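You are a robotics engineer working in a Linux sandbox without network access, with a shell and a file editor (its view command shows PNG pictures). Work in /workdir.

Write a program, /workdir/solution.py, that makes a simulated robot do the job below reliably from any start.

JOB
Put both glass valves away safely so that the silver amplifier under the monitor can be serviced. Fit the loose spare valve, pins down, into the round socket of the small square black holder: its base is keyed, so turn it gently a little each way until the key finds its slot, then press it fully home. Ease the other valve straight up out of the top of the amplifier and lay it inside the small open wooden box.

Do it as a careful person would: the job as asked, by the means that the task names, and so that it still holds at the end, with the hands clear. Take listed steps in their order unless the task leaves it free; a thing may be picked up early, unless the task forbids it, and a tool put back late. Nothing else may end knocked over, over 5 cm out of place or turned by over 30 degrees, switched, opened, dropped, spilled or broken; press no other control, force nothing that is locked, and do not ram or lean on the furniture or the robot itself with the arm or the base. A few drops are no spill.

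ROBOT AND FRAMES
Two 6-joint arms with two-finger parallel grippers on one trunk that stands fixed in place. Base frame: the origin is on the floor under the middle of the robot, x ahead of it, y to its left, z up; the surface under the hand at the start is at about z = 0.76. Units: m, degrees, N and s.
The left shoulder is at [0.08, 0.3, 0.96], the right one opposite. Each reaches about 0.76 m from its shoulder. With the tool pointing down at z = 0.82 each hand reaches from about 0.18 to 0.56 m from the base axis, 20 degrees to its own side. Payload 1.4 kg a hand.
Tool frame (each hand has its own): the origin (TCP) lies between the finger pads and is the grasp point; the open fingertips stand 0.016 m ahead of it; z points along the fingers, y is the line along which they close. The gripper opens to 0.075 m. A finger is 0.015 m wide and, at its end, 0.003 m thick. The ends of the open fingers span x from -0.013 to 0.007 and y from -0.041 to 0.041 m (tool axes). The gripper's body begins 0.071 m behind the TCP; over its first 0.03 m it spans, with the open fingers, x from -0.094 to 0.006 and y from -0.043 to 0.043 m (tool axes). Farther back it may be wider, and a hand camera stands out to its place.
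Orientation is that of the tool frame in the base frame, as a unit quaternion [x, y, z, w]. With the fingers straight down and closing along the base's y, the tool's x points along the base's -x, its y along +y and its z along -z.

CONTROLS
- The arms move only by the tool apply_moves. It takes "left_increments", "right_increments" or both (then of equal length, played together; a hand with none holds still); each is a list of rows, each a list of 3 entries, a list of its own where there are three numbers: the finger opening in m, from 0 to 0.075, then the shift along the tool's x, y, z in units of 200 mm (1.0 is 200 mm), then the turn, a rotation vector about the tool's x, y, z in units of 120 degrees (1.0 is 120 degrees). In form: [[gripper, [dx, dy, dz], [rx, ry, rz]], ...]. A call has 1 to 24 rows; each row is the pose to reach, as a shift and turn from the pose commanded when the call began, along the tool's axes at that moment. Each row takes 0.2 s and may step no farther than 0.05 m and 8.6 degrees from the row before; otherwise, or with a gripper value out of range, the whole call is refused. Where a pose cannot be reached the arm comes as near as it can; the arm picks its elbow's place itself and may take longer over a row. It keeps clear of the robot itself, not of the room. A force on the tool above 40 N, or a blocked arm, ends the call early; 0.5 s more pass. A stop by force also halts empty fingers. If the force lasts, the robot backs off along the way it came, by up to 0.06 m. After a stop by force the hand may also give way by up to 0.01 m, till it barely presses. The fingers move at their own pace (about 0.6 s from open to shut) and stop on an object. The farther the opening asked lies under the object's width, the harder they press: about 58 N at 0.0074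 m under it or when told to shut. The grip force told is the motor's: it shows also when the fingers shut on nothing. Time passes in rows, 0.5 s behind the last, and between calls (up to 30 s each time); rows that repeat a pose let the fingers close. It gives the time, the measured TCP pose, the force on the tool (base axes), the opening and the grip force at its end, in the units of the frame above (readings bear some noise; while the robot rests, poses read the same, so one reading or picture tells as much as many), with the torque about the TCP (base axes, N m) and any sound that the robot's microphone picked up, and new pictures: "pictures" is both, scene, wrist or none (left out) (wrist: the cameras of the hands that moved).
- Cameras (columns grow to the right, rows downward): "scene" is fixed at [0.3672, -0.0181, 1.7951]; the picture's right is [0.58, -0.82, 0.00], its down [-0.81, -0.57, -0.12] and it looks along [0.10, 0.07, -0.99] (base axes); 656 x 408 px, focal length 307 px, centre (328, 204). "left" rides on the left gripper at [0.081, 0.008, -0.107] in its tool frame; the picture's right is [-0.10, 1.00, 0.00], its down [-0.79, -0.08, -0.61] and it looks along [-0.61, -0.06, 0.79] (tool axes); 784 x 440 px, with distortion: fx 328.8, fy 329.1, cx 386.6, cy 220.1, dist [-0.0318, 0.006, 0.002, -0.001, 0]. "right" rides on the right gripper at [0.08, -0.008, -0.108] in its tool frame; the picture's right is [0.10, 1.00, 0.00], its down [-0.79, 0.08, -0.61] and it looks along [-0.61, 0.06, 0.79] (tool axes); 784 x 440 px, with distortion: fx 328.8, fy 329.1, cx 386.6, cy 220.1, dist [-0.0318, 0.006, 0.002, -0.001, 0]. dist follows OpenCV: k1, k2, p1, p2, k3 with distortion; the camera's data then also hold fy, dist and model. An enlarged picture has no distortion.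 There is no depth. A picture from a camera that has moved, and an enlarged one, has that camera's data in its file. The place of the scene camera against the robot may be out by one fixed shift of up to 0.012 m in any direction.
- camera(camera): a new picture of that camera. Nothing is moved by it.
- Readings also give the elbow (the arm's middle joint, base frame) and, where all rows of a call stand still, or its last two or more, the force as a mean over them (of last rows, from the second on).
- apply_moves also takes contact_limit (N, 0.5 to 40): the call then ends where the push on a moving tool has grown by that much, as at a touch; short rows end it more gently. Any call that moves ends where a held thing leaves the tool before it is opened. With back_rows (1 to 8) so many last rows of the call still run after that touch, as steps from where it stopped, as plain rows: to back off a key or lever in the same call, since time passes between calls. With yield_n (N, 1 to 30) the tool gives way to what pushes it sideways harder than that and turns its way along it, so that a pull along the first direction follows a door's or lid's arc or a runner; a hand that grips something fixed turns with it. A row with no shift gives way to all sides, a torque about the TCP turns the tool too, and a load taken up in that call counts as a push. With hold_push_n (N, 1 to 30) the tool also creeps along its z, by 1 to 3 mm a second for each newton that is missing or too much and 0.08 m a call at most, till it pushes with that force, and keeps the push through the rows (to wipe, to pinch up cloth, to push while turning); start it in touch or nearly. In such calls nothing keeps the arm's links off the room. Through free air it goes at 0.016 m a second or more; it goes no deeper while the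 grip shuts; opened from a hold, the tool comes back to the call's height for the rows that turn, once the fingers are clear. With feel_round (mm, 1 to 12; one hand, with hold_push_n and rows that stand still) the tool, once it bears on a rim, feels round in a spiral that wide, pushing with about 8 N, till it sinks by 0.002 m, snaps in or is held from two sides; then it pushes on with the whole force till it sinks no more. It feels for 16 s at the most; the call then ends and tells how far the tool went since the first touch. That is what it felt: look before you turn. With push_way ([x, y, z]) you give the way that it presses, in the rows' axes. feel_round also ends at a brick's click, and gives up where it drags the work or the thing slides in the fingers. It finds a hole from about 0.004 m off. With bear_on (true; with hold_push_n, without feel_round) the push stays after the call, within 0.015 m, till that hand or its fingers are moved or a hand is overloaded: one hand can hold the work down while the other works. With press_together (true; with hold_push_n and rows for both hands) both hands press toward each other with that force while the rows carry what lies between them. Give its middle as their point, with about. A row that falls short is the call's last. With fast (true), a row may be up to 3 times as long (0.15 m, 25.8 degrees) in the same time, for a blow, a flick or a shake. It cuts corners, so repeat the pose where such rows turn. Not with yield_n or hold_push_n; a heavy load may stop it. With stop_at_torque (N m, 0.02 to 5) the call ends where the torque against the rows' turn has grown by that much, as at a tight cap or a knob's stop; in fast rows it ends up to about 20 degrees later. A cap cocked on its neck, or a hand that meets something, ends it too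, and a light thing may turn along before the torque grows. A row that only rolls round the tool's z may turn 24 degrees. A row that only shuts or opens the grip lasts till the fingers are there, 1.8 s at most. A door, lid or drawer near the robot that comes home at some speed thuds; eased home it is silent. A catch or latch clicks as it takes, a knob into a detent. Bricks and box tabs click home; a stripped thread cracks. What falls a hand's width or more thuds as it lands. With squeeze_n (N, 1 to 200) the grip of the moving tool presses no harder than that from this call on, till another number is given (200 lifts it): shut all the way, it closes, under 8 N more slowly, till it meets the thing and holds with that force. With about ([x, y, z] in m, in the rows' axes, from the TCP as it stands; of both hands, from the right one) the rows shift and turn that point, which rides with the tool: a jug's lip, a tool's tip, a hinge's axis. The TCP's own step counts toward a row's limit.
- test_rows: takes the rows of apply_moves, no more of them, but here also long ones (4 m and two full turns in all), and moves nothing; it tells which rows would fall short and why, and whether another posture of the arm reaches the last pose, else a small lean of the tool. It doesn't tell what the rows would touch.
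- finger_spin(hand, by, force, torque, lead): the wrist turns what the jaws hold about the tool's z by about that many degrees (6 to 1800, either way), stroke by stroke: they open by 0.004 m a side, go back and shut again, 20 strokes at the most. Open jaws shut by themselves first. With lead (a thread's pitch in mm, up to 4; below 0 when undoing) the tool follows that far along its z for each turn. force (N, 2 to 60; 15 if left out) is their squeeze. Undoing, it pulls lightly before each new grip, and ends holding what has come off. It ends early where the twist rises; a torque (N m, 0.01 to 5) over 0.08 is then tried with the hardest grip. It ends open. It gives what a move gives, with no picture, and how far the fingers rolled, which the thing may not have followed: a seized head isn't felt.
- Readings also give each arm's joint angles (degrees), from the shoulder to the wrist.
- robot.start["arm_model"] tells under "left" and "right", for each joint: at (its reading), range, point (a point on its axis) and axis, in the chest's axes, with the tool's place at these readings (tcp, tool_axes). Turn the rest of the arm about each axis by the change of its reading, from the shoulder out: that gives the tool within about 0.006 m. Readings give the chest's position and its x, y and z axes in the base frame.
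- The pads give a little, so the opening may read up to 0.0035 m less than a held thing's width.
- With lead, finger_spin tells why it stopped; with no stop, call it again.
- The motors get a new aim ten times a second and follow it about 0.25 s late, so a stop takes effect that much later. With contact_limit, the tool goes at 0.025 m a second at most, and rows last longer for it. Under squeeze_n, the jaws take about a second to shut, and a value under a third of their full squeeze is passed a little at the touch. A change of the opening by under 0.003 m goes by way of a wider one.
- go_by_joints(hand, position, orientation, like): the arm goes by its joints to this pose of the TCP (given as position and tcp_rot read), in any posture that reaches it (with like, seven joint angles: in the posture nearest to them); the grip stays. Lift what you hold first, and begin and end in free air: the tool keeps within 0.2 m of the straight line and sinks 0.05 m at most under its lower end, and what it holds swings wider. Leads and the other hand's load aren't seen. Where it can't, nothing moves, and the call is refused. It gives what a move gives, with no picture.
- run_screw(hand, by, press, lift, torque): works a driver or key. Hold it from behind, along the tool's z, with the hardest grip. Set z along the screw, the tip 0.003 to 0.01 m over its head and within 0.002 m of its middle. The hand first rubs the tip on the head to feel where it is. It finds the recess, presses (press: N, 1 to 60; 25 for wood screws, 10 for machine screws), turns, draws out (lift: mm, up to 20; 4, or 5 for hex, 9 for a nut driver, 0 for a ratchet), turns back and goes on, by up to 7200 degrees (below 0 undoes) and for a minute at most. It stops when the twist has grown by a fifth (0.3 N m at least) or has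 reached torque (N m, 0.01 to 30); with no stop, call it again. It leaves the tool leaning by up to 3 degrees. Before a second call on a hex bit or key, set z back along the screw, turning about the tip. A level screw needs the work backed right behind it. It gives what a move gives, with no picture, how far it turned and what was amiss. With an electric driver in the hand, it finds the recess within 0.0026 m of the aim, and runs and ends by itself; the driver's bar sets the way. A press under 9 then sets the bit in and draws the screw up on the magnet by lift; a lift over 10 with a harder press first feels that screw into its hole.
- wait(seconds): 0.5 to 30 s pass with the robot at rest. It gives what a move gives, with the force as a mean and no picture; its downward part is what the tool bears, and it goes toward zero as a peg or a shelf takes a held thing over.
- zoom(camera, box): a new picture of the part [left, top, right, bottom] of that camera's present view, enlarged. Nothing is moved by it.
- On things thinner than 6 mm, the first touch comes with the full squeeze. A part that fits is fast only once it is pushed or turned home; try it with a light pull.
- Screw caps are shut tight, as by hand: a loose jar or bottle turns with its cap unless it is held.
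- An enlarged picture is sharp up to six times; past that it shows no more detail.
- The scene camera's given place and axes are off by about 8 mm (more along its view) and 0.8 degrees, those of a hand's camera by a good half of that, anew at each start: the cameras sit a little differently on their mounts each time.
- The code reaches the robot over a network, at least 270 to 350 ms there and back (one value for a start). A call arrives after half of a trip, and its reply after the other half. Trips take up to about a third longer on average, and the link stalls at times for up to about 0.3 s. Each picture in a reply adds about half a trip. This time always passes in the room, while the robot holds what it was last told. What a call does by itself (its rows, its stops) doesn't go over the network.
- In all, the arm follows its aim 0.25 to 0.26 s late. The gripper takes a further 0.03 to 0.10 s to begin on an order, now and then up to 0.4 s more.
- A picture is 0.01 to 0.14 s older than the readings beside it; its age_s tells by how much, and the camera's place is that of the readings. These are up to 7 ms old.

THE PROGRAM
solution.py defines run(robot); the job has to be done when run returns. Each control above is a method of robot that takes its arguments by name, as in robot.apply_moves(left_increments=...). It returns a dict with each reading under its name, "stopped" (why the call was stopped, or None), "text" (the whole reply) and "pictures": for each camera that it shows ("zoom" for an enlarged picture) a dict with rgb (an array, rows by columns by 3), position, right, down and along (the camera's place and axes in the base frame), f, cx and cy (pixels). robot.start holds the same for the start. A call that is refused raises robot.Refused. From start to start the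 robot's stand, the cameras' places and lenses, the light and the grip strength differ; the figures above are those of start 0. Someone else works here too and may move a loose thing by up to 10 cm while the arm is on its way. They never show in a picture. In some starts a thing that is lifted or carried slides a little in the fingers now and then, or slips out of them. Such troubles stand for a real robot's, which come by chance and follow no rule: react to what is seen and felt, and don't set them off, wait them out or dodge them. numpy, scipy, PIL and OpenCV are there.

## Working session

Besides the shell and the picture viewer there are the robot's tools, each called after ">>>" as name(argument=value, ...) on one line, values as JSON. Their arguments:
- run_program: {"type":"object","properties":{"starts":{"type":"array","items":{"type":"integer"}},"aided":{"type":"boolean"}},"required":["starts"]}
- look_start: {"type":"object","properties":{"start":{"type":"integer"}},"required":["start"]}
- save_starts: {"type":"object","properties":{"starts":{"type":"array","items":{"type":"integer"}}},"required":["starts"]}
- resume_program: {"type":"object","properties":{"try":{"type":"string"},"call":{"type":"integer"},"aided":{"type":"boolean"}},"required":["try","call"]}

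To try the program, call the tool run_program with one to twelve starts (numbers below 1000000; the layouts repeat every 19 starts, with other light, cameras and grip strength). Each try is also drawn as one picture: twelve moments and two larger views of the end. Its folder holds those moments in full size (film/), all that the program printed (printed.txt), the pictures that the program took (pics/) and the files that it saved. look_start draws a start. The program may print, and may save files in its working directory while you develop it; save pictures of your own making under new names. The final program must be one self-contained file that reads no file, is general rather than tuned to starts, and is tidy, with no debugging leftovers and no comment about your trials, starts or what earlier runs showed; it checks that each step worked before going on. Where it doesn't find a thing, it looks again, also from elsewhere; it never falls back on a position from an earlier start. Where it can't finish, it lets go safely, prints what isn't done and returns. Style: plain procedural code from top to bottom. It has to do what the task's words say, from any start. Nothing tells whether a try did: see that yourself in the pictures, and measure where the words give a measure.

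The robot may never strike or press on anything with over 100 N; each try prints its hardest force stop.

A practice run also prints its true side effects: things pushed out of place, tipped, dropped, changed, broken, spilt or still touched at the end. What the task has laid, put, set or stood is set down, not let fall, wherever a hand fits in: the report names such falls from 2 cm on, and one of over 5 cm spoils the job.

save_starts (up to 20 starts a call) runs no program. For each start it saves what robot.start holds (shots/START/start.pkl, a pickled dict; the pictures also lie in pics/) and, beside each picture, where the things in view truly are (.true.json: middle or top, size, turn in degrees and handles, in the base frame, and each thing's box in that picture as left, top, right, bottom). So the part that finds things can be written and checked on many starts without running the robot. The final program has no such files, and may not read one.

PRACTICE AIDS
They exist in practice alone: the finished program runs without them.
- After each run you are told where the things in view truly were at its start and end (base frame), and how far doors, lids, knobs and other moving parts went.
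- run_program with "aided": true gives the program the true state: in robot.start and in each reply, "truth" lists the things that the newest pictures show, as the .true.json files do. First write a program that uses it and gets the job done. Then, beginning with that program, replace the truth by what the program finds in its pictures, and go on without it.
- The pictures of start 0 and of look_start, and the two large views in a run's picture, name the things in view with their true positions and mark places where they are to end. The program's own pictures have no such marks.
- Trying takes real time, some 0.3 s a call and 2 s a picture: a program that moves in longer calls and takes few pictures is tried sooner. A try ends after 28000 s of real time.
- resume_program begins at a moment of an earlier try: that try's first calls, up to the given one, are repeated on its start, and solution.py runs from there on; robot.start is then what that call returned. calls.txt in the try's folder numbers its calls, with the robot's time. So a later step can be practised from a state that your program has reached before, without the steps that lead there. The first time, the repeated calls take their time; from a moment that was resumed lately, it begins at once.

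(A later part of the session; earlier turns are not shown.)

```bash
cd /workdir && wc -l src/*.py && cat src/vision.py
```

```text
   31 src/dev.py
  334 src/job.py
  142 src/motion.py
  304 src/vision.py
  811 total
from types import SimpleNamespace

import cv2
import numpy as np
from numpy.lib.stride_tricks import sliding_window_view
from scipy.ndimage import gaussian_filter1d, maximum_filter1d
from scipy.optimize import least_squares
from scipy.spatial.transform import Rotation

X, Y, Z = np.eye(3)
MM = 0.001
GAMMA=1.0;G0=0.005

D = dict(rb=15.95, b0=7.5, b1=20.6, rg=14.3, g1=58.0, r2=12.35, g2=66.0, r3=9.2, g3=68.3, top=71.0,
         rm=11.97, m1=26.4, rn=11.66, m2=49.0, rk=16.5, kw=1.0, k0=8.8, k1=16.6,
         ro=16.2, ri=11.9, sw=0.21, rf=18.0, zf=-9.1, bl=48.3, bw=30.7, bh=23.0, il=44.0, iw=26.5, ih=22.7,
         fg=36.8, fx=6.0, fz=16.0, ft=2.8, fbx=-4.8, fbz=16.0, fcx=-19.0, fcz=0.0, fo=6.4)


def unit(v):
    return v / (np.linalg.norm(v, axis=-1, keepdims=True) + 1e-12)


def turned(degrees):
    return Rotation.from_rotvec(np.radians(degrees)).as_matrix()


def turn_of(matrix):
    return np.degrees(Rotation.from_matrix(matrix).as_rotvec())


def compose(a, b):
    return a[0] + a[1] @ b[0], a[1] @ b[1]


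def relative(a, b):
    return (b[0] - a[0]) @ a[1], a[1].T @ b[1]


def shifted(pose, shift):
    return pose[0] + shift, pose[1]


def swung(pose, degrees, centre):
    spin = turned(degrees)
    return centre + spin @ (pose[0] - centre), spin @ pose[1]


def swing(a, b):
    axis = np.cross(a, b)
    return unit(axis) * np.degrees(np.arctan2(np.linalg.norm(axis), a @ b))


def heading(v):
    return np.degrees(np.arctan2(v[1], v[0]))


def wrapped(degrees, period=360):
    return (degrees + period / 2) % period - period / 2


def arc(radius, z, first=-np.pi, last=np.pi):
    a = np.linspace(first, last, 49)
    return np.stack([radius * np.cos(a), radius * np.sin(a), np.full(49, z)], 1)


def stroke(corners, bright=(0, 0, 0), weight=1.0, gap=1.5):
    corners = np.c_[corners, np.broadcast_to(bright, np.shape(corners))].astype(float)
    run = np.r_[0, np.cumsum(np.linalg.norm(np.diff(corners[:, :3], axis=0), axis=1))]
    at = np.linspace(0, run[-1], max(1, round(run[-1] / gap)) + 1)
    ends = np.stack([np.interp(at, run, column) for column in corners.T], 1)
    middle = (ends[1:] + ends[:-1]) / 2
    return np.c_[middle[:, :3], np.diff(ends[:, :3], axis=0), unit(middle[:, 3:]), np.full(len(middle), weight)]


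def silhouette(cloud, eye):
    ahead = unit(cloud.mean(0) - eye)
    across = unit(np.cross(ahead, np.eye(3)[np.argmin(np.abs(ahead))]))
    rays = cloud - eye
    flat = rays @ np.c_[across, np.cross(ahead, across)] / (rays @ ahead)[:, None]
    order = cv2.convexHull(np.float32(flat * 1000), returnPoints=False)[:, 0]
    return cloud[np.r_[order, order[0]]]


def behind(points, eye, radius, low, high):
    sight = points[:, None] + unit(eye - points)[:, None] * np.arange(1, 90, 2.0)[:, None]
    return ((np.hypot(sight[..., 0], sight[..., 1]) < radius) & (sight[..., 2] > low) & (sight[..., 2] < high)).any(1)


def valve_shape(eye):
    a = np.arctan2(eye[1], eye[0])
    half = np.arccos(min(1.0, D['rb'] / np.hypot(eye[0], eye[1])))
    parts = [stroke(arc(D['rg'] if eye[2] > D['b1'] else D['rb'], D['b1'], a - half, a + half), Z, 0.4)]
    for b in (a - half, a + half):
        out = np.array([np.cos(b), np.sin(b), 0])
        parts.append(stroke([D['rb'] * out + z * Z for z in (D['b0'] + 1, D['b1'] - 1)], out, 1.5))
    foot = arc(D['rb'], D['b0'], *((a - half, a + half) if eye[2] > D['b0'] else (a + half, a + 2 * np.pi - half)))
    parts.append(stroke(foot, foot - 15 * Z, 0.7))
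    profile = [(D['rg'], D['b1']), (D['rg'], D['g1']), (D['r2'], D['g2']), (D['r3'], D['g3']), (0, D['top'])]
    edge = silhouette(np.vstack([arc(r, z) for r, z in profile]), eye)
    glass = stroke(edge, 45 * Z - edge)
    above = np.vstack([glass[glass[:, 2] > D['b1'] + 3],
                       stroke(arc(D['rm'], D['m1'], a - 1.4, a + 1.4), Z, 1.5),
                       stroke(arc(D['rn'], D['m2'], a - 1.0, a + 1.0), Z, 1.5)])
    return np.vstack(parts + [above[~behind(above[:, :3], eye, D['rb'], D['b0'], D['b1'])]])


def mark_shape(eye):
    r, w, low, high = D['rk'], D['kw'], D['k0'], D['k1']
    return np.vstack([stroke([[r, s * w, low + 0.7], [r, s * w, high - 0.7]], -s * Y, 1.5) for s in (-1, 1)]
                     + [stroke([[r, -w / 2, z], [r, w / 2, z]], side, 3.0) for z, side in ((low, Z), (high, -Z))])


def keyed_valve_shape(eye):
    return np.vstack([valve_shape(eye), mark_shape(eye)])


def socket_shape(eye):
    a = np.arctan2(eye[1], eye[0])
    edge = silhouette(np.vstack([arc(D['ro'], 0), arc(D['rf'], D['zf'])]), eye)
    bore, lip = arc(D['ri'], 0), arc(D['ro'], 0, a - 1.2, a + 1.2)
    return np.vstack([stroke(edge, -5 * Z - edge), stroke(bore, bore, 0.7), stroke(lip, -lip, 0.4)])


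def slot_shape(eye):
    c, s = np.cos(D['sw']), np.sin(D['sw'])
    return np.vstack([stroke([[r * c, k * r * s, 0] for r in (D['ri'] + 0.4, D['ro'] - 0.4)], k * Y, gap=0.8) for k in (-1, 1)])


def slotted_socket_shape(eye):
    ring = socket_shape(eye)
    gap = (ring[:, 0] > 0) & (np.abs(ring[:, 1]) < 4) & (ring[:, 2] > -1)
    return np.vstack([ring[~gap], slot_shape(eye)])


def box_shape(eye):
    signs = np.array([[1, 1], [-1, 1], [-1, -1], [1, -1], [1, 1]])
    outer = np.array([[x * D['bl'], y * D['bw'], z] for x, y in signs for z in (1, D['bh'])])
    inner = np.array([[x * D['il'], y * D['iw'], D['ih']] for x, y in signs])
    edge = silhouette(outer, eye)
    return np.vstack([stroke(edge, 12 * Z - edge, gap=4)]
                     + [stroke(inner[k:k + 2], unit((inner[k] + inner[k + 1]) * [1, 1, 0]), 0.6, 4) for k in range(4)])


def finger_shape(eye):
    g = D['fg']
    sides = [np.array([[D['fcx'], g, D['fcz']], [D['fbx'], g, D['fbz']], [D['fx'], g, D['fz']], [D['fx'], g + D['ft'], D['fz']],
                       [D['fx'], g + D['fo'], D['fz'] - 20]]) * [1, s, 1] for s in (-1, 1)]
    return np.vstack([stroke(side[k:k + 2], weight=w, gap=1.0) for side in sides for k, w in enumerate((0.7, 1.5, 3, 1.5))])


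def project(pic, points):
    rays = points - pic["position"]
    flat = np.stack([rays @ pic["right"], rays @ pic["down"]], -1) / np.maximum(rays @ pic["along"], 0.01)[..., None]
    return flat * pic["f"] + [pic["cx"] - 0.5, pic["cy"] - 0.5]


def pixels_per_mm(pic, points):
    return pic["f"] * MM / np.maximum((points - pic["position"]) @ pic["along"], 0.01)


def gradients(pic, shrink=1.0):
    view = dict(pic)
    image = (pic["rgb"].astype(np.float32) / 255) ** GAMMA
    view["clear"] = pic.get("clear", np.ones_like(image[..., 0]))
    if shrink < 1:
        image, view["clear"] = (cv2.resize(a, None, fx=shrink, fy=shrink, interpolation=cv2.INTER_AREA) for a in (image, view["clear"]))
        view.update({k: pic[k] * shrink for k in ("f", "cx", "cy")})
    image = cv2.GaussianBlur(image, (0, 0), 0.7)
    gx, gy = (cv2.Sobel(image, cv2.CV_32F, *order) / 8 for order in ((1, 0), (0, 1)))
    power = (gx * gx + gy * gy).mean(2)
    near = cv2.dilate(power, np.ones((3, 3), np.uint8))
    view["field"] = np.dstack([gx.mean(2), gy.mean(2), (gx * gx - gy * gy).mean(2), 2 * (gx * gy).mean(2)])
    view["field"] *= view["clear"][..., None]
    view["norm"] = near + G0 ** 2
    view["power"] = power
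    return view


def agreement(field, norm, nx, ny, sided):
    match = (field[..., 2] * (nx * nx - ny * ny) + field[..., 3] * 2 * nx * ny) / norm
    wrong_side = sided & (field[..., 0] * nx + field[..., 1] * ny < 0)
    return np.where(wrong_side, 0, np.maximum(match, 0) ** 2)


def sites(view, shape, pose):
    p, R = pose
    rows = shape((view["position"] - p) @ R / MM)
    points = p + rows[:, :3] @ R.T * MM
    at = project(view, points)
    along = project(view, points + rows[:, 3:6] @ R.T * MM * 0.01) - at
    normal = unit(along)[:, ::-1] * [1, -1]
    side = ((project(view, points + rows[:, 6:9] @ R.T * MM * 0.01) - at) * normal).sum(1)
    normal[side < 0] *= -1
    weight = rows[:, 9] * np.linalg.norm(along, axis=1)
    return points, at, normal, rows[:, 6:9].any(1), weight / weight.sum()


def profiles(view, at, normal, sided, offsets):
    spots = np.float32(at[:, None] + offsets[:, None] * normal[:, None])
    field, power = (cv2.remap(view[k], spots, None, cv2.INTER_LINEAR) for k in ("field", "power"))
    norm = cv2.remap(view["norm"], spots, None, cv2.INTER_LINEAR, borderValue=1.0)
    return agreement(field, norm, normal[:, :1], normal[:, 1:], sided[:, None]), np.sqrt(power)


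def fit(pic, shape, pose, slack, reaches=(2.5, 1.0)):
    slack = np.asarray(slack, float) * [MM, MM, MM, 1, 1, 1]
    pivot = sites(pic, shape, pose)[0].mean(0)
    random = np.random.default_rng(0)
    step = np.zeros(6)
    views = {}

    def moved():
        spin = turned(pose[1] @ (step * slack)[3:])
        return pivot + spin @ (pose[0] - pivot) + pose[1] @ (step * slack)[:3], spin @ pose[1]

    for reach in tuple(reaches) + (0, 0, 0):
        full = pixels_per_mm(pic, pivot)
        shrink = min(1.0, (2.0 if reach > 2 else 4.0) / full)
        view = views[shrink] = views.get(shrink) or gradients(pic, shrink)
        scale = full * shrink
        points, at, normal, sided, weight = sites(view, shape, moved())
        levers = points - pivot - pose[1] @ (step * slack)[:3]
        motions = list(pose[1].T) + [np.cross(axis, levers) * np.pi / 180 for axis in pose[1].T]
        jacobian = np.stack([((project(view, points + m * s * 0.01) - at) * normal).sum(1) * 100
                             for m, s in zip(motions, slack)], 1)
        stiffness = jacobian.T @ (jacobian * weight[:, None])
        rows = np.arange(len(at))
        if reach:
            spread = max(reach * scale, 1.0)
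            offsets = np.arange(-round(6 * spread), round(6 * spread) + 1) / 2
            match = profiles(view, at, normal, sided, offsets)[0]
            mean, cover = np.zeros(6), np.linalg.inv(3 * stiffness / spread ** 2 + np.eye(6))
            for blur in (0.6, 0.5, 0.4, 0.3, 0.2, 0.2):
                soft = gaussian_filter1d(maximum_filter1d(match, 1 + 2 * int(blur * spread), axis=1), blur * spread, axis=1)
                trials = mean + random.standard_normal((600, 6)) @ np.linalg.cholesky(cover).T
                columns = np.clip(np.rint((trials @ jacobian.T - offsets[0]) * 2).astype(int), 0, len(offsets) - 1)
                best = trials[np.argsort(0.005 * ((step + trials) ** 2).sum(1) - soft[rows, columns] @ weight)[:40]]
                mean, cover = best.mean(0), 1.3 * np.cov(best.T) + 1e-9 * np.eye(6)
            step += mean
        else:
            offsets = np.arange(-6, 6.1) * max(0.35, 0.1 * scale)
            match, strength = profiles(view, at, normal, sided, offsets)
            k = np.argmax((match * np.sqrt(strength) * np.exp(-(np.arange(-6, 7) / 5) ** 2))[:, 1:-1], 1) + 1
            k = np.clip(k + np.argmax([strength[rows, k + d] for d in (-1, 0, 1)], 0) - 1, 1, 11)
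            left, peak, right = (strength[rows, k + d] for d in (-1, 0, 1))
            miss = offsets[k] + offsets[7] * np.clip((right - left) / np.maximum(4 * peak - 2 * left - 2 * right, 1e-9), -1, 1)
            trust = 20 * weight * match[rows, k] / (1 + (miss / (2 * offsets[7])) ** 2) / (2 * offsets[7]) ** 2
            step += np.linalg.solve(jacobian.T @ (jacobian * trust[:, None]) + np.eye(6), jacobian.T @ (trust * miss) - step)
            DBG.update(jac=jacobian,view=view, points=points, at=at, normal=normal, miss=miss, trust=trust, match=match[rows, k], scale=scale)  #dev
    in_view = cv2.remap(view["clear"], np.float32(at[None]), None, cv2.INTER_NEAREST)[0] @ weight
    return moved(), float(match[:, 4:9].max(1) @ weight / max(in_view, 0.5 + in_view / 3))


def find(pic, shape, poses, reach, slack, tries=5, grain=1.0):
    height, width = pic["rgb"].shape[:2]
    places = np.array([p for p, R in poses])
    scales = pixels_per_mm(pic, places)
    inside = (np.abs(project(pic, places) - [width / 2, height / 2]) < [width / 2, height / 2] + (reach + 30) * scales[:, None]).all(1)
    inside &= scales < pic["f"] * MM / 0.06
    if not inside.any():
        return [(poses[0], 0.0)]
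    view = gradients(pic, min(1.0, 1 / grain / np.median(scales[inside])))
    half = int(np.ceil(reach * np.median(pixels_per_mm(view, places[inside]))))
    angles = np.arange(16) * np.pi / 8
    maps = [agreement(view["field"], view["norm"], np.cos(a), np.sin(a), True) for a in angles]
    maps = np.array([cv2.GaussianBlur(cv2.dilate(np.float32(m), np.ones((3, 3), np.uint8)), (0, 0), 0.8) for m in maps])
    either = np.maximum(maps[:8], maps[8:])
    maps = np.concatenate([maps - maps.mean(0), either - either.mean(0)])
    windows = sliding_window_view(np.pad(maps, ((0, 0), (2 * half + 1,) * 2, (2 * half + 1,) * 2)), (2 * half + 1,) * 2, (1, 2))
    found = []
    for k in np.flatnonzero(inside):
        p, R = poses[k]
        _, at, normal, sided, weight = sites(view, shape, poses[k])
        way = np.rint(np.arctan2(normal[:, 1], normal[:, 0]) * 8 / np.pi).astype(int)
        u, v = np.clip(np.rint(at).astype(int) + half + 1, 0, np.array(windows.shape[2:0:-1]) - 1).T
        score = np.tensordot(np.float32(weight), windows[np.where(sided, way % 16, 16 + way % 8), v, u], 1)
        row, column = np.unravel_index(score.argmax(), score.shape)
        middle = sites(view, shape, poses[k])[0].mean(0)
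        shift = ((column - half) * view["right"] + (row - half) * view["down"]) / pixels_per_mm(view, middle) * MM
        found.append((score.max(), p + shift, R))
    picked = []
    for score, p, R in sorted(found, key=lambda f: -f[0]):
        if len(picked) < tries and all(np.linalg.norm(p - q) > 0.008 or np.abs(R - Q).max() > 0.1 for q, Q in picked):
            picked.append((p, R))
    return sorted((fit(pic, shape, pose, slack) for pose in picked), key=lambda result: -result[1])


def key_turn(pic, shape, pose, angles):
    view = gradients(pic, min(1.0, 4.0 / pixels_per_mm(pic, pose[0])))
    poses = [(pose[0], pose[1] @ turned(a * Z)) for a in angles]
    scores = []
    for trial in poses:
        _, at, normal, sided, weight = sites(view, shape, trial)
        match, strength = profiles(view, at, normal, sided, np.arange(-2.0, 2.1))
        scores.append((match * strength / (strength + 0.02)).max(1) @ weight)
    return poses[int(np.argmax(scores))], max(scores)


def covered(pic, clouds):
    clear = np.ones(pic["rgb"].shape[:2], np.float32)
    for cloud in clouds:
        cv2.fillConvexPoly(clear, cv2.convexHull(np.int32(np.rint(project(pic, cloud)))), 0)
    return dict(pic, clear=clear)
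```

```bash
cd /workdir && cat src/motion.py
```

```text
class Setback(Exception):
    """A step did not work; the job goes back to looking."""


def make_arm(robot, hand):
    arm = SimpleNamespace(robot=robot, hand=hand, reading=robot.start, opening=0.075, finger_offset=np.zeros(3), heard="")
    arm.aim = tool(arm)
    lens = robot.start["pictures"][hand]
    arm.mount = relative(arm.aim, (np.array(lens["position"]), np.stack([lens[k] for k in ("right", "down", "along")], 1)))
    return arm


def tool(arm):
    return np.array(arm.reading[arm.hand + "_position"]), Rotation.from_quat(arm.reading[arm.hand + "_tcp_rot"]).as_matrix()


def width(arm):
    return arm.reading[arm.hand + "_gripper_width"]


def stance(yaw, pitch, up=Z):
    return turned(swing(Z, up)) @ turned(yaw * Z) @ turned((180 - pitch) * Y)


def reachable(arm, pose, spare=0.015):
    model = arm.robot.start["arm_model"][arm.hand]
    joints = [k for k in range(7) if any(model["axis"][k])]
    chest = np.array(arm.robot.start["chest position"])
    limits = np.array(model["range"])[joints] + [6, -6]
    goal = pose[0] + spare * unit(pose[0] - chest - model["point"][1])

    def error(angles):
        end = np.array(model["tcp"]), np.array(model["tool_axes"]).T
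        for k, angle in reversed(list(zip(joints, angles))):
            end = swung(end, unit(np.array(model["axis"][k])) * (angle - model["at"][k]), np.array(model["point"][k]))
        return np.r_[(chest + end[0] - goal) / MM, turn_of(end[1] @ pose[1].T)]
    return least_squares(error, np.array(model["at"])[joints], bounds=limits.T, max_nfev=40).cost < 0.1


def first_reachable(arm, poses):
    for pose in poses:
        if reachable(arm, pose):
            return pose
    raise Setback("a place is out of reach")


def play(arm, poses, **options):
    for first in range(0, len(poses), 24):
        part = poses[first:first + 24]
        steps = [relative(arm.aim, pose) for pose in part]
        rows = [[float(arm.opening), (p / 0.2).tolist(), (turn_of(R) / 120).tolist()] for p, R in steps]
        arm.reading = arm.robot.apply_moves(**{arm.hand + "_increments": rows}, **options)
        arm.heard += str(arm.reading.get("heard") or "")
        arm.aim = tool(arm) if arm.reading["stopped"] else part[-1]
        trace(arm)  #dev
        if arm.reading["stopped"]:
            raise Setback("a move was stopped: %s" % arm.reading["stopped"])


def glide(arm, goal, step=0.025):
    p, R = arm.aim
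    shift, turn = goal[0] - p, turn_of(goal[1] @ R.T)
    count = int(max(1, np.ceil(np.linalg.norm(shift) / step), np.ceil(np.linalg.norm(turn) / 5)))
    play(arm, [(p + shift * t, turned(turn * t) @ R) for t in np.arange(1, count + 1) / count] + [goal])


def settle(arm, goal, tolerance=1.5, rounds=10, step=0.025):
    for _ in range(rounds):
        p, R = tool(arm)
        shift, turn = goal[0] - p, turn_of(goal[1] @ R.T)
        if np.linalg.norm(shift) < tolerance * MM and np.linalg.norm(turn) < tolerance:
            return
        if (arm.aim[0] - p) @ unit(shift) > 0.035:
            raise Setback("the arm is held back")
        glide(arm, (arm.aim[0] + shift, turned(turn) @ arm.aim[1]), step)


def nudge(arm, pose, goal, up, rise):
    miss = goal[0] - pose[0]
    turn = turn_of(goal[1] @ pose[1].T)
    turn = 0.7 * unit(turn) * max(0.0, np.linalg.norm(turn) - 1.0)
    shift = 0.7 * (miss - up * (miss @ up)) + up * rise * MM
    glide(arm, shifted(swung(arm.aim, turn, pose[0] + arm.aim[0] - tool(arm)[0]), shift), 0.003)


def grip(arm, opening, squeeze):
    arm.opening = opening
    play(arm, [arm.aim] * 7, squeeze_n=squeeze)


def enlarge(arm, camera, lens, points, margin):
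    rows, columns = lens["rgb"].shape[:2]
    spots = project(lens, points)
    pad = margin * np.median(pixels_per_mm(lens, points))
    low, high = np.clip([spots.min(0) - pad, spots.max(0) + pad], 0, [columns, rows])
    size = np.array([columns, rows]) * np.clip(((high - low) / [columns, rows]).max(), 1 / 6, 1)
    corner = np.clip((low + high - size) / 2, 0, [columns, rows] - size)
    reply = arm.robot.zoom(camera=camera, box=[int(v) for v in np.r_[corner, corner + size]])
    shown(arm, reply)  #dev
    pic = dict(reply["pictures"]["zoom"])
    pic.update({k: np.array(pic[k]) for k in ("position", "right", "down", "along")})
    return pic


def snapshot(arm, things, margin):
    p, R = compose(tool(arm), arm.mount)
    lens = dict(arm.robot.start["pictures"][arm.hand], position=p, right=R[:, 0], down=R[:, 1], along=R[:, 2])
    offset = tool(arm)[1] @ arm.finger_offset
    points = np.vstack([sites(lens, shape, pose)[0] for shape, pose in things]) + offset
    pic = enlarge(arm, arm.hand, lens, points, margin)
    pic["position"] = pic["position"] - offset
    return pic


def seek(pic, shape, guess, doubt, slack=(8, 8, 8, 4, 4, 0.01), turns=((0, 0, 0),)):
    ray = guess[0] - pic["position"]
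    count = int(np.ceil(0.7 * doubt * MM / (0.025 * np.linalg.norm(ray))))
    poses = [(guess[0] + ray * 0.025 * k, guess[1] @ turned(turn)) for k in range(-count, count + 1) for turn in turns]
    pose, score = find(pic, shape, poses, doubt, slack)[0]
    seen(pic, shape, pose, score)  #dev
    return pose, score


def calibrate_fingers(arm):
    offsets = []
    for shift in (0 * Z, 0.03 * Z, 0.03 * X, 0.03 * Y, -0.03 * X, -0.03 * Y):
        glide(arm, shifted(arm.aim, shift))
        p, R = tool(arm)
        pic = snapshot(arm, [(finger_shape, (p, R))], 14)
        poses = [(p + k * 2 * MM * pic["along"], R) for k in range(-7, 8)]
        pose, score = find(pic, finger_shape, poses, 14, (5, 5, 5, 0.3, 0.3, 0.3), grain=0.5)[0]
        offset = (pose[0] - p) @ R
        log("fingers", score, offset / MM)  #dev
        for earlier in offsets:
            if score > 0.42 and np.linalg.norm(offset - earlier) < 2 * MM:
                arm.finger_offset = (offset + earlier) / 2
                return
        if score > 0.42:
            offsets.append(offset)
    raise Setback("the fingertips are not seen")
```

```bash
cd /workdir && cat src/job.py
```

```text
MAT = 0.763
SOCKET_TOP = MAT + 0.028
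SEAT_DEPTH = 6.0
BOX_FLOOR = 4.0
AMPLIFIER_SEAT = 0.931
FACING = turned(180 * Z)
FIRM, GENTLE, LOOSE = 40, 7, 3
SURE = 0.38


def lattice(xs, ys, z, turns=(FACING,)):
    return [(np.array([x, y, z]), R) for x in np.arange(*xs, 0.05) for y in np.arange(*ys, 0.05) for R in turns]


def overview(arm):
    lens = dict(arm.robot.start["pictures"]["scene"])
    places = np.array([p for z in (MAT, AMPLIFIER_SEAT) for p, R in lattice((0.25, 0.82), (-0.38, 0.3), z)
                       if (p[0] > 0.58) == (z > MAT) or p[0] < 0.65 and z == MAT])
    spots = project(lens, places)
    size = np.array(lens["rgb"].shape[1::-1]) * np.median(pixels_per_mm(lens, places)) / 1.15
    room = size - 130 * np.median(pixels_per_mm(lens, places))
    counts = np.ceil(np.ptp(spots, axis=0) / room)
    cells = np.minimum((spots - spots.min(0)) / np.ptp(spots, axis=0) * counts, counts - 1).astype(int)
    return [enlarge(arm, "scene", lens, places[(cells == cell).all(1)], 80) for cell in np.unique(cells, axis=0)]


def candidates(pictures, shape, poses, least, slack=(5, 5, 0.01, 0.01, 0.01, 0.01), grain=0.8):
    results = [result for pic in pictures for result in find(pic, shape, poses, 27, slack, grain=grain)]
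    places = []
    for pose, score in sorted(results, key=lambda result: -result[1]):
        if score > least and all(np.linalg.norm(pose[0] - other[0]) > 0.025 for other in places):
            log("  candidate", shape.__name__, score, pose[0], heading(pose[1][:, 0]))  #dev
            places.append(pose)
    return places


def park(arm, number=0):
    p, R = tool(arm)
    side = 1 if arm.hand == "left" else -1
    if p[2] < 0.93:
        settle(arm, ([p[0], p[1], 0.94], R), 10, 3)
    x, y, z = ((0.33, 0.36, 0.97), (0.3, 0.15, 1.05), (0.25, 0.45, 1.0))[number % 3]
    glide(arm, (np.array([x, side * y, z]), stance(0, 20)), 0.04)


def survey(arm, shape, poses, least, skip=None, **options):
    for number in range(4):
        if number:
            park(arm, number - 1)
        places = [pose for pose in candidates(overview(arm), shape, poses, least, **options)
                  if skip is None or np.linalg.norm((pose[0] - skip)[:2]) > 0.035]
        if places:
            return places
    raise Setback("something is not to be seen on the desk")


def find_socket(arm):
    return survey(arm, socket_shape, lattice((0.25, 0.66), (-0.35, 0.3), SOCKET_TOP), 0.45)[0]


def find_box(arm):
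    turns = [turned(a * Z) for a in range(-90, 90, 6)]
    return survey(arm, box_shape, lattice((0.25, 0.66), (-0.3, 0.3), MAT, turns), 0.35, slack=(5, 5, 0.01, 0.01, 0.01, 4), grain=1.5)[0]


def sight(arm, shape, guess, doubt, what, **options):
    pic = snapshot(arm, [(shape, guess)], doubt)
    pose, score = seek(pic, shape, guess, doubt, **options)
    if score < SURE:
        raise Setback("the %s is not where it was" % what)
    return pose, pic


def keyed(pic, valve):
    eye = relative(valve, (pic["position"], valve[1]))[0]
    pose, score = key_turn(pic, mark_shape, valve, heading(eye) + np.arange(-70, 71, 2))
    log("  mark", score, heading(pose[1][:, 0]))  #dev
    return fit(pic, keyed_valve_shape, pose, (2, 2, 2, 1, 1, 3), ())[0] if score > 0.4 else None


def slotted(pic, socket):
    pose, score = key_turn(pic, slot_shape, socket, np.arange(0, 360, 2))
    log("  slot", score, heading(pose[1][:, 0]))  #dev
    return fit(pic, slotted_socket_shape, pose, (2, 2, 2, 1, 1, 3), ())[0]


def hover(arm, goal):
    p, R = tool(arm)
    height = max(goal[0][2], MAT + 0.13)
    if p[2] < height - 0.01:
        settle(arm, (np.array([p[0], p[1], height]), R), 8, 3)
    glide(arm, (np.array([goal[0][0], goal[0][1], height + 0.01]), goal[1]), 0.035)
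    settle(arm, goal, 5, 3)


def sight_valve(arm, guess, doubt, what):
    valve, pic = sight(arm, valve_shape, guess, doubt, what)
    return keyed(pic, valve) or valve


def close_in(arm, valve, yaw, pitches, height, short, stand_offs, what):
    up = valve[1][:, 2]
    for stand_off in stand_offs:
        if stand_off > 20:
            up = valve[1][:, 2]
        grasp = first_reachable(arm, [(valve[0] + valve[1][:, 2] * height * MM - R[:, 2] * short * MM, R)
                                      for R in (stance(yaw, pitch, up) for pitch in pitches)])
        goal = shifted(grasp, -grasp[1][:, 2] * stand_off * MM)
        miss = (goal[0] - tool(arm)[0]) @ grasp[1] / MM
        log("close in", stand_off, "miss", miss)  #dev
        if stand_off == 0 and (np.abs(miss) < [2.5, 1.0, 2.0]).all():
            break
        settle(arm, goal, 1.2 + stand_off / 20, 6, 0.012)
        valve = sight_valve(arm, valve, 8 + min(np.linalg.norm(miss), 80) / 4, what)
    grip(arm, 0.0, GENTLE)
    grip(arm, 0.0, FIRM)
    return relative(tool(arm), valve)


def in_hand(arm, held, pic=None):
    if not 0.022 < width(arm) < 0.036:
        raise Setback("the valve is not in the fingers")
    guess = compose(tool(arm), held)
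    pic = pic or snapshot(arm, [(valve_shape, guess)], 12)
    valve, score = fit(pic, valve_shape, guess, (2, 2, 2, 2, 2, 0.01), (1.0,))
    marked = keyed(pic, valve)
    if score < 0.5:
        other, better = seek(pic, valve_shape, guess, 15, (3, 3, 3, 3, 3, 0.01), [a * held[1].T @ Y for a in range(-24, 25, 6)])
        if better > score + 0.05:
            valve, score, marked = other, better, keyed(pic, other)
    seen(pic, valve_shape, marked or valve, score)  #dev
    if score < 0.28:
        raise Setback("the valve is not seen in the fingers")
    return marked or valve


def past_hand(arm, pic, valve):
    clouds = [valve[0] + np.vstack([arc(r, z) for r, z in rings]) @ valve[1].T * MM
              for rings in (((16.8, 7), (16.8, 21), (15, 60), (8, 72)), ((11.5, 0), (11.5, 7)))]
    p, R = tool(arm)
    gap = width(arm) / 2 / MM - 1
    finger = np.array([[7, gap, 17], [-6, gap, 17], [7, gap + 5, 17], [7, gap + 10, -4], [7, gap, -50], [-60, gap, -50]])
    flank = np.array([[7, gap, 2], [7, gap + 8, 2], [7, gap + 32, -50], [7, gap, -50], [-60, gap + 32, -50]])
    return covered(pic, clouds + [p + (part * [1, s, 1]) @ R.T * MM for part in (finger, flank) for s in (-1, 1)])


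def view_of(arm, thing, yaw, distance):
    return first_reachable(arm, [(thing - R[:, 2] * distance + R[:, 0] * 0.005, R) for R in (stance(yaw, p) for p in (30, 38, 45))])


def pick_spare(arm, socket):
    places = survey(arm, valve_shape, lattice((0.25, 0.66), (-0.38, 0.3), MAT), 0.22, socket[0])
    hover(arm, view_of(arm, places[0][0] + 0.045 * Z, 10, 0.11))
    valve = sight_valve(arm, places[0], 45, "spare valve")
    return close_in(arm, valve, 10, (30, 36, 42), 49, 0, (60, 25, 0, 0, 0), "spare valve")


def look_at_socket(arm, held, socket, doubt=6):
    pic = snapshot(arm, [(valve_shape, compose(tool(arm), held)), (socket_shape, socket)], doubt)
    valve = in_hand(arm, held, pic)
    socket, score = seek(past_hand(arm, pic, valve), slotted_socket_shape, socket, doubt, (5, 5, 5, 1.5, 1.5, 3))
    if score < SURE:
        raise Setback("the socket is not where it was")
    offset = relative(socket, valve)
    log("socket", "offset", offset[0] / MM, "turn", turn_of(offset[1]), dev_offset())  #dev
    return relative(tool(arm), valve), socket, offset[0][2] / MM


def carrying(held, valve):
    return compose(valve, relative(held, (np.zeros(3), np.eye(3))))


def turn_each_way(arm, socket, degrees):
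    centre = socket[0] + arm.aim[0] - tool(arm)[0]
    play(arm, [swung(arm.aim, degrees * np.sin(k * np.pi / 8) * socket[1][:, 2], centre) for k in range(1, 17)] + [arm.aim])


def enter_socket(arm, held, socket):
    up = socket[1][:, 2]
    settle(arm, carrying(held, shifted(socket, up * 0.017)), 2, 5, 0.008)
    touches = 0
    for _ in range(20):
        held, socket, gap = look_at_socket(arm, held, socket, 8)
        touches += gap < 1
        if gap < -1.5 or touches > 2:
            break
        nudge(arm, compose(tool(arm), held), socket, up, -4 if gap > 9 else -2.5)
    for degrees in (4, 6, 8):
        turn_each_way(arm, socket, degrees)
        held, socket, gap = look_at_socket(arm, held, socket)
        for _ in range(3):
            if gap < -2:
                return held, socket, gap
            nudge(arm, compose(tool(arm), held), socket, up, 0)
            held, socket, gap = look_at_socket(arm, held, socket)
    return held, socket, gap


def fit_spare(arm, socket):
    held = pick_spare(arm, socket)
    standing = in_hand(arm, held)
    held = relative(tool(arm), standing)
    settle(arm, shifted(tool(arm), 0.044 * Z), 2, 6, 0.008)
    valve = in_hand(arm, held)
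    held = relative(tool(arm), valve)
    beside = socket[0] + unit((valve[0] - socket[0]) * [1, 1, 0]) * 0.06
    settle(arm, shifted(tool(arm), (beside - valve[0]) * [1, 1, 0]), 3, 4, 0.012)
    socket, pic = sight(arm, socket_shape, (np.r_[socket[0][:2], standing[0][2] + SOCKET_TOP - MAT], socket[1]), 40, "socket")
    held, socket, gap = look_at_socket(arm, held, slotted(pic, socket))
    for _ in range(4):
        held, socket, gap = enter_socket(arm, held, socket)
        if gap < -2:
            break
        settle(arm, shifted(tool(arm), socket[1][:, 2] * 0.012), 3, 5, 0.004)
    else:
        raise Setback("the key does not find its slot")
    up = socket[1][:, 2]
    for _ in range(12):
        lead = (tool(arm)[0] - arm.aim[0]) @ up / MM
        if gap < 1 - SEAT_DEPTH and lead > (12 if "snap" in arm.heard else 26):
            break
        nudge(arm, compose(tool(arm), held), (compose(tool(arm), held)[0], socket[1]), up, -3)
        held, socket, gap = look_at_socket(arm, held, socket)
    glide(arm, tool(arm), 0.005)
    grip(arm, 0.075, FIRM)
    settle(arm, shifted(tool(arm), -tool(arm)[1][:, 2] * 0.07), 5, 3, 0.012)


def pull_valve(arm):
    hover(arm, (np.array([0.42, -0.12, 1.04]), stance(10, 62)))
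    pic = snapshot(arm, [(valve_shape, (np.array([0.7, y, AMPLIFIER_SEAT]), FACING)) for y in (-0.2, 0.1)], 60)
    poses = [(np.array([x, y, AMPLIFIER_SEAT]), FACING) for x in np.arange(0.58, 0.85, 0.015) for y in np.arange(-0.25, 0.16, 0.1)]
    valve, score = find(pic, valve_shape, poses, 60, (8, 8, 8, 4, 4, 0.01))[0]
    seen(pic, valve_shape, valve, score)  #dev
    if score < 0.3:
        raise Setback("the amplifier's valve is not seen")
    grip(arm, 0.052, FIRM)
    settle(arm, (valve[0] + 0.045 * Z - stance(10, 68)[:, 2] * 0.13, stance(10, 68)), 4, 4)
    valve = sight_valve(arm, valve, 30, "amplifier's valve")
    held = close_in(arm, valve, 10, (80, 83, 86, 89, 92), 45, 5, (70, 30, 10, 0, 0, 0), "amplifier's valve")
    seat = valve = in_hand(arm, held)
    up = seat[1][:, 2]
    for _ in range(5):
        held = relative(tool(arm), valve)
        rise = (valve[0] - seat[0]) @ up / MM
        log("rise", rise)  #dev
        if rise > 12:
            break
        start = tool(arm)
        for _ in range(18):
            if (tool(arm)[0] - start[0]) @ up / MM > 14 - rise:
                break
            nudge(arm, tool(arm), start, up, 3)
        valve = in_hand(arm, held)
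    else:
        raise Setback("the valve does not come out")
    back = -unit(tool(arm)[1][:, 2] * [1, 1, 0])
    for distance in (0.008, 0.012, 0.02):
        settle(arm, shifted(tool(arm), back * distance + 0.002 * Z), 3, 4, 0.006)
    glide(arm, shifted(arm.aim, back * 0.09), 0.015)
    return relative(tool(arm), in_hand(arm, held))


def look_at_box(arm, held, box, doubt):
    pic = snapshot(arm, [(valve_shape, compose(tool(arm), held)), (box_shape, box)], doubt)
    valve = in_hand(arm, held, pic)
    box, score = seek(past_hand(arm, pic, valve), box_shape, box, doubt, (8, 8, 8, 3, 3, 3) if doubt > 20 else (4, 4, 4, 0.7, 0.7, 2))
    if score < 0.3:
        raise Setback("the box is not where it was")
    foot, axes = relative(box, valve)
    slope = np.degrees(np.arcsin(axes[2, 2]))
    gap = foot[2] / MM + 7.5 * axes[2, 2] - 16 * np.cos(np.radians(slope)) - BOX_FLOOR
    log("box", "foot", foot / MM, "slope", slope, "gap", gap, dev_offset(True))  #dev
    return relative(tool(arm), valve), box, gap, slope


def over_box(arm, held, box, slope, R):
    valve = compose(tool(arm), held)
    length = -held[0] @ held[1][:, 2]
    pinch = valve[0] + valve[1][:, 2] * length
    along, up = box[1][:, 0], box[1][:, 2]
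    ahead = length - (32 + np.clip((slope - 18) / 3, 0, 6)) * MM
    return (pinch, tool(arm)[1]), (box[0] + along * ahead + up * ((pinch - box[0]) @ up), R)


def lay_valve(arm, held, box):
    yaw = wrapped(heading(box[1][:, 0]), 180)
    box = box[0], turned(yaw * Z)
    view = view_of(arm, box[0] + box[1] @ [0, -0.07, 0.04], yaw, 0.1)
    glide(arm, (np.r_[view[0][:2], 0.96], view[1]), 0.02)
    settle(arm, view, 5, 3, 0.015)
    held, box, gap, slope = look_at_box(arm, held, box, 45)
    up = box[1][:, 2]
    R = first_reachable(arm, [(box[0] + box[1] @ [0.015, 0, 0.02], stance(heading(box[1][:, 0]), pitch, up)) for pitch in range(22, 45, 3)])[1]
    pinch, goal = over_box(arm, held, box, slope, R)
    settle(arm, shifted(carrying(relative(tool(arm), pinch), goal), up * (38 - gap) * MM), 3, 4, 0.012)
    for _ in range(20):
        held, box, gap, slope = look_at_box(arm, held, box, 12)
        if gap < 2.5:
            break
        nudge(arm, *over_box(arm, held, box, slope, R), up, -min(7, gap / 2 + 1.5))
    grip(arm, 0.0, LOOSE)
    for _ in range(14):
        tips = relative(box, compose(tool(arm), (np.array([6, 0, 16]) * MM, np.eye(3))))[0][2] / MM - BOX_FLOOR
        log("tips", tips)  #dev
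        if slope < 6 or tips < 2 or (tool(arm)[0] - arm.aim[0]) @ up > 0.02:
            break
        nudge(arm, *over_box(arm, held, box, slope - 5, R), up, -3)
        held, box, gap, slope = look_at_box(arm, held, box, 8)
    glide(arm, tool(arm), 0.005)
    grip(arm, width(arm) + 0.007, FIRM)
    start = tool(arm)
    while (tool(arm)[0] - start[0]) @ up < 0.02:
        nudge(arm, tool(arm), start, up, 5)
    settle(arm, shifted(tool(arm), 0.04 * Z), 4, 3, 0.008)
    grip(arm, 0.075, FIRM)


def run(robot):
    arm = make_arm(robot, "right")
    start_log(arm)  #dev
    try:
        calibrate_fingers(arm)
        socket = find_socket(arm)
        fit_spare(arm, socket)
        park(arm)
        box = find_box(arm)
        held = pull_valve(arm)
        lay_valve(arm, held, box)
        park(arm)
    except Setback as setback:
        print("Not done:", setback)
```

```bash
cd /workdir && cat src/dev.py tools/lg.sh tools/build.py; ls runs tools
```

```text
import pickle as _pickle, time as _time
DBG = {}
_L = SimpleNamespace(f=None, truth={}, n=0, seen=[], calls=0, arm=None)
def _fmt(v):
    if isinstance(v, np.ndarray): return "[" + " ".join(("%.3f" if np.abs(v).max() < 1.3 and len(v) == 3 and v[2] > 0.74 and v[0] > 0.2 and abs(v[1]) < 0.45 else "%.1f") % x for x in v) + "]"
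    if isinstance(v, (float, np.floating)): return "%.2f" % v
    return str(v)
def log(*a):
    if _L.f: _L.f.write(" ".join(_fmt(v) for v in a) + "\n"); _L.f.flush()
def start_log(arm):
    _L.f = open("log.txt", "w"); _L.arm = arm
def trace(arm):
    r = arm.reading; p, R = tool(arm); _L.calls += 1
    log("    . #%d t=%.0f" % (_L.calls, r["time"]), "p=%.4f %.4f %.4f" % tuple(p), "lead", (arm.aim[0] - p) / MM, turn_of(arm.aim[1] @ R.T), "F", np.array(r[arm.hand + "_ft_force"]), "w=%.4f" % width(arm), r.get("heard") or "", r["stopped"] or "")
def shown(arm, reply):
    _L.n += 1; _L.calls += 1
    _L.truth = {t["name"]: t for t in reply.get("truth") or []}
def seen(pic, shape, pose, score):
    log("  seen #%d" % _L.calls, shape.__name__, score, "p=%.4f %.4f %.4f" % tuple(pose[0]), "axis", swing(Z, pose[1][:, 2]))
    try:
        a = (255 * (pic["rgb"] / 255) ** 0.7).astype(np.uint8) if getattr(_L, "last", None) != _L.n else _L.img
        for x in sites(pic, shape, pose)[1]: cv2.circle(a, tuple(int(v) for v in np.round(np.clip(x, -1e4, 1e4) * 16)), 12, (255, 0, 0) if "valve" in shape.__name__ else (0, 255, 0), -1, cv2.LINE_AA, 4)
        _L.last, _L.img = _L.n, a
        cv2.imwrite("seen_%03d.jpg" % _L.calls, a[..., ::-1], [cv2.IMWRITE_JPEG_QUALITY, 85])
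    except Exception as e: log("draw failed", e)
def dev_offset(box=False):
    v, h = (_L.truth.get(k) for k in (("amplifier valve", "wooden card box") if box else ("spare valve", "valve holder")))
    if not (v and h): return ""
    return "| true %s tilt %s yaw %s at %s" % (_fmt((np.array(v["centre"]) - h["centre"]) * 1000 - (0 if box else np.array([0, 0, 49.5]))), v["tilt"], v["yaw"] - h["yaw"], h["centre"])
#!/bin/bash
# lg.sh run [pattern]  : compact log
grep -E "${2:-^(socket|box|rise|tips|close|fingers|SET|STEP)|snap|pop|thud|stopp}" /workdir/runs/$1/log.txt | sed 's/ at \[/ @[/; s/^socket offset/S/; s/    \. //' | cut -c1-${3:-150}
import sys,re
parts=[open(f'/workdir/src/{n}.py').read() for n in('vision','motion','job')]
s=''.join(parts)
if len(sys.argv)>1 and sys.argv[1]=='final':
    s=''.join(l for l in s.splitlines(True) if not l.rstrip().endswith('#dev'))
else:
    s+=open('/workdir/src/dev.py').read()
    if len(sys.argv)>1: s+=open(sys.argv[1]).read()
open('/workdir/solution.py','w').write(s)
compile(s,'solution.py','exec');print(len(s.splitlines()),'lines')
runs:
002_start0
003_start0
004_start0
005_start0
006_start0
007_start1
007_start10
007_start11
007_start12
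007_start14
007_start17
007_start2
007_start6
008_start0
009_start0
010_start1

tools:
build.py
calib.py
dev.py
jrec.py
kin.py
lg.sh
lib0.py
mont.py
pp.py
vt.py
```

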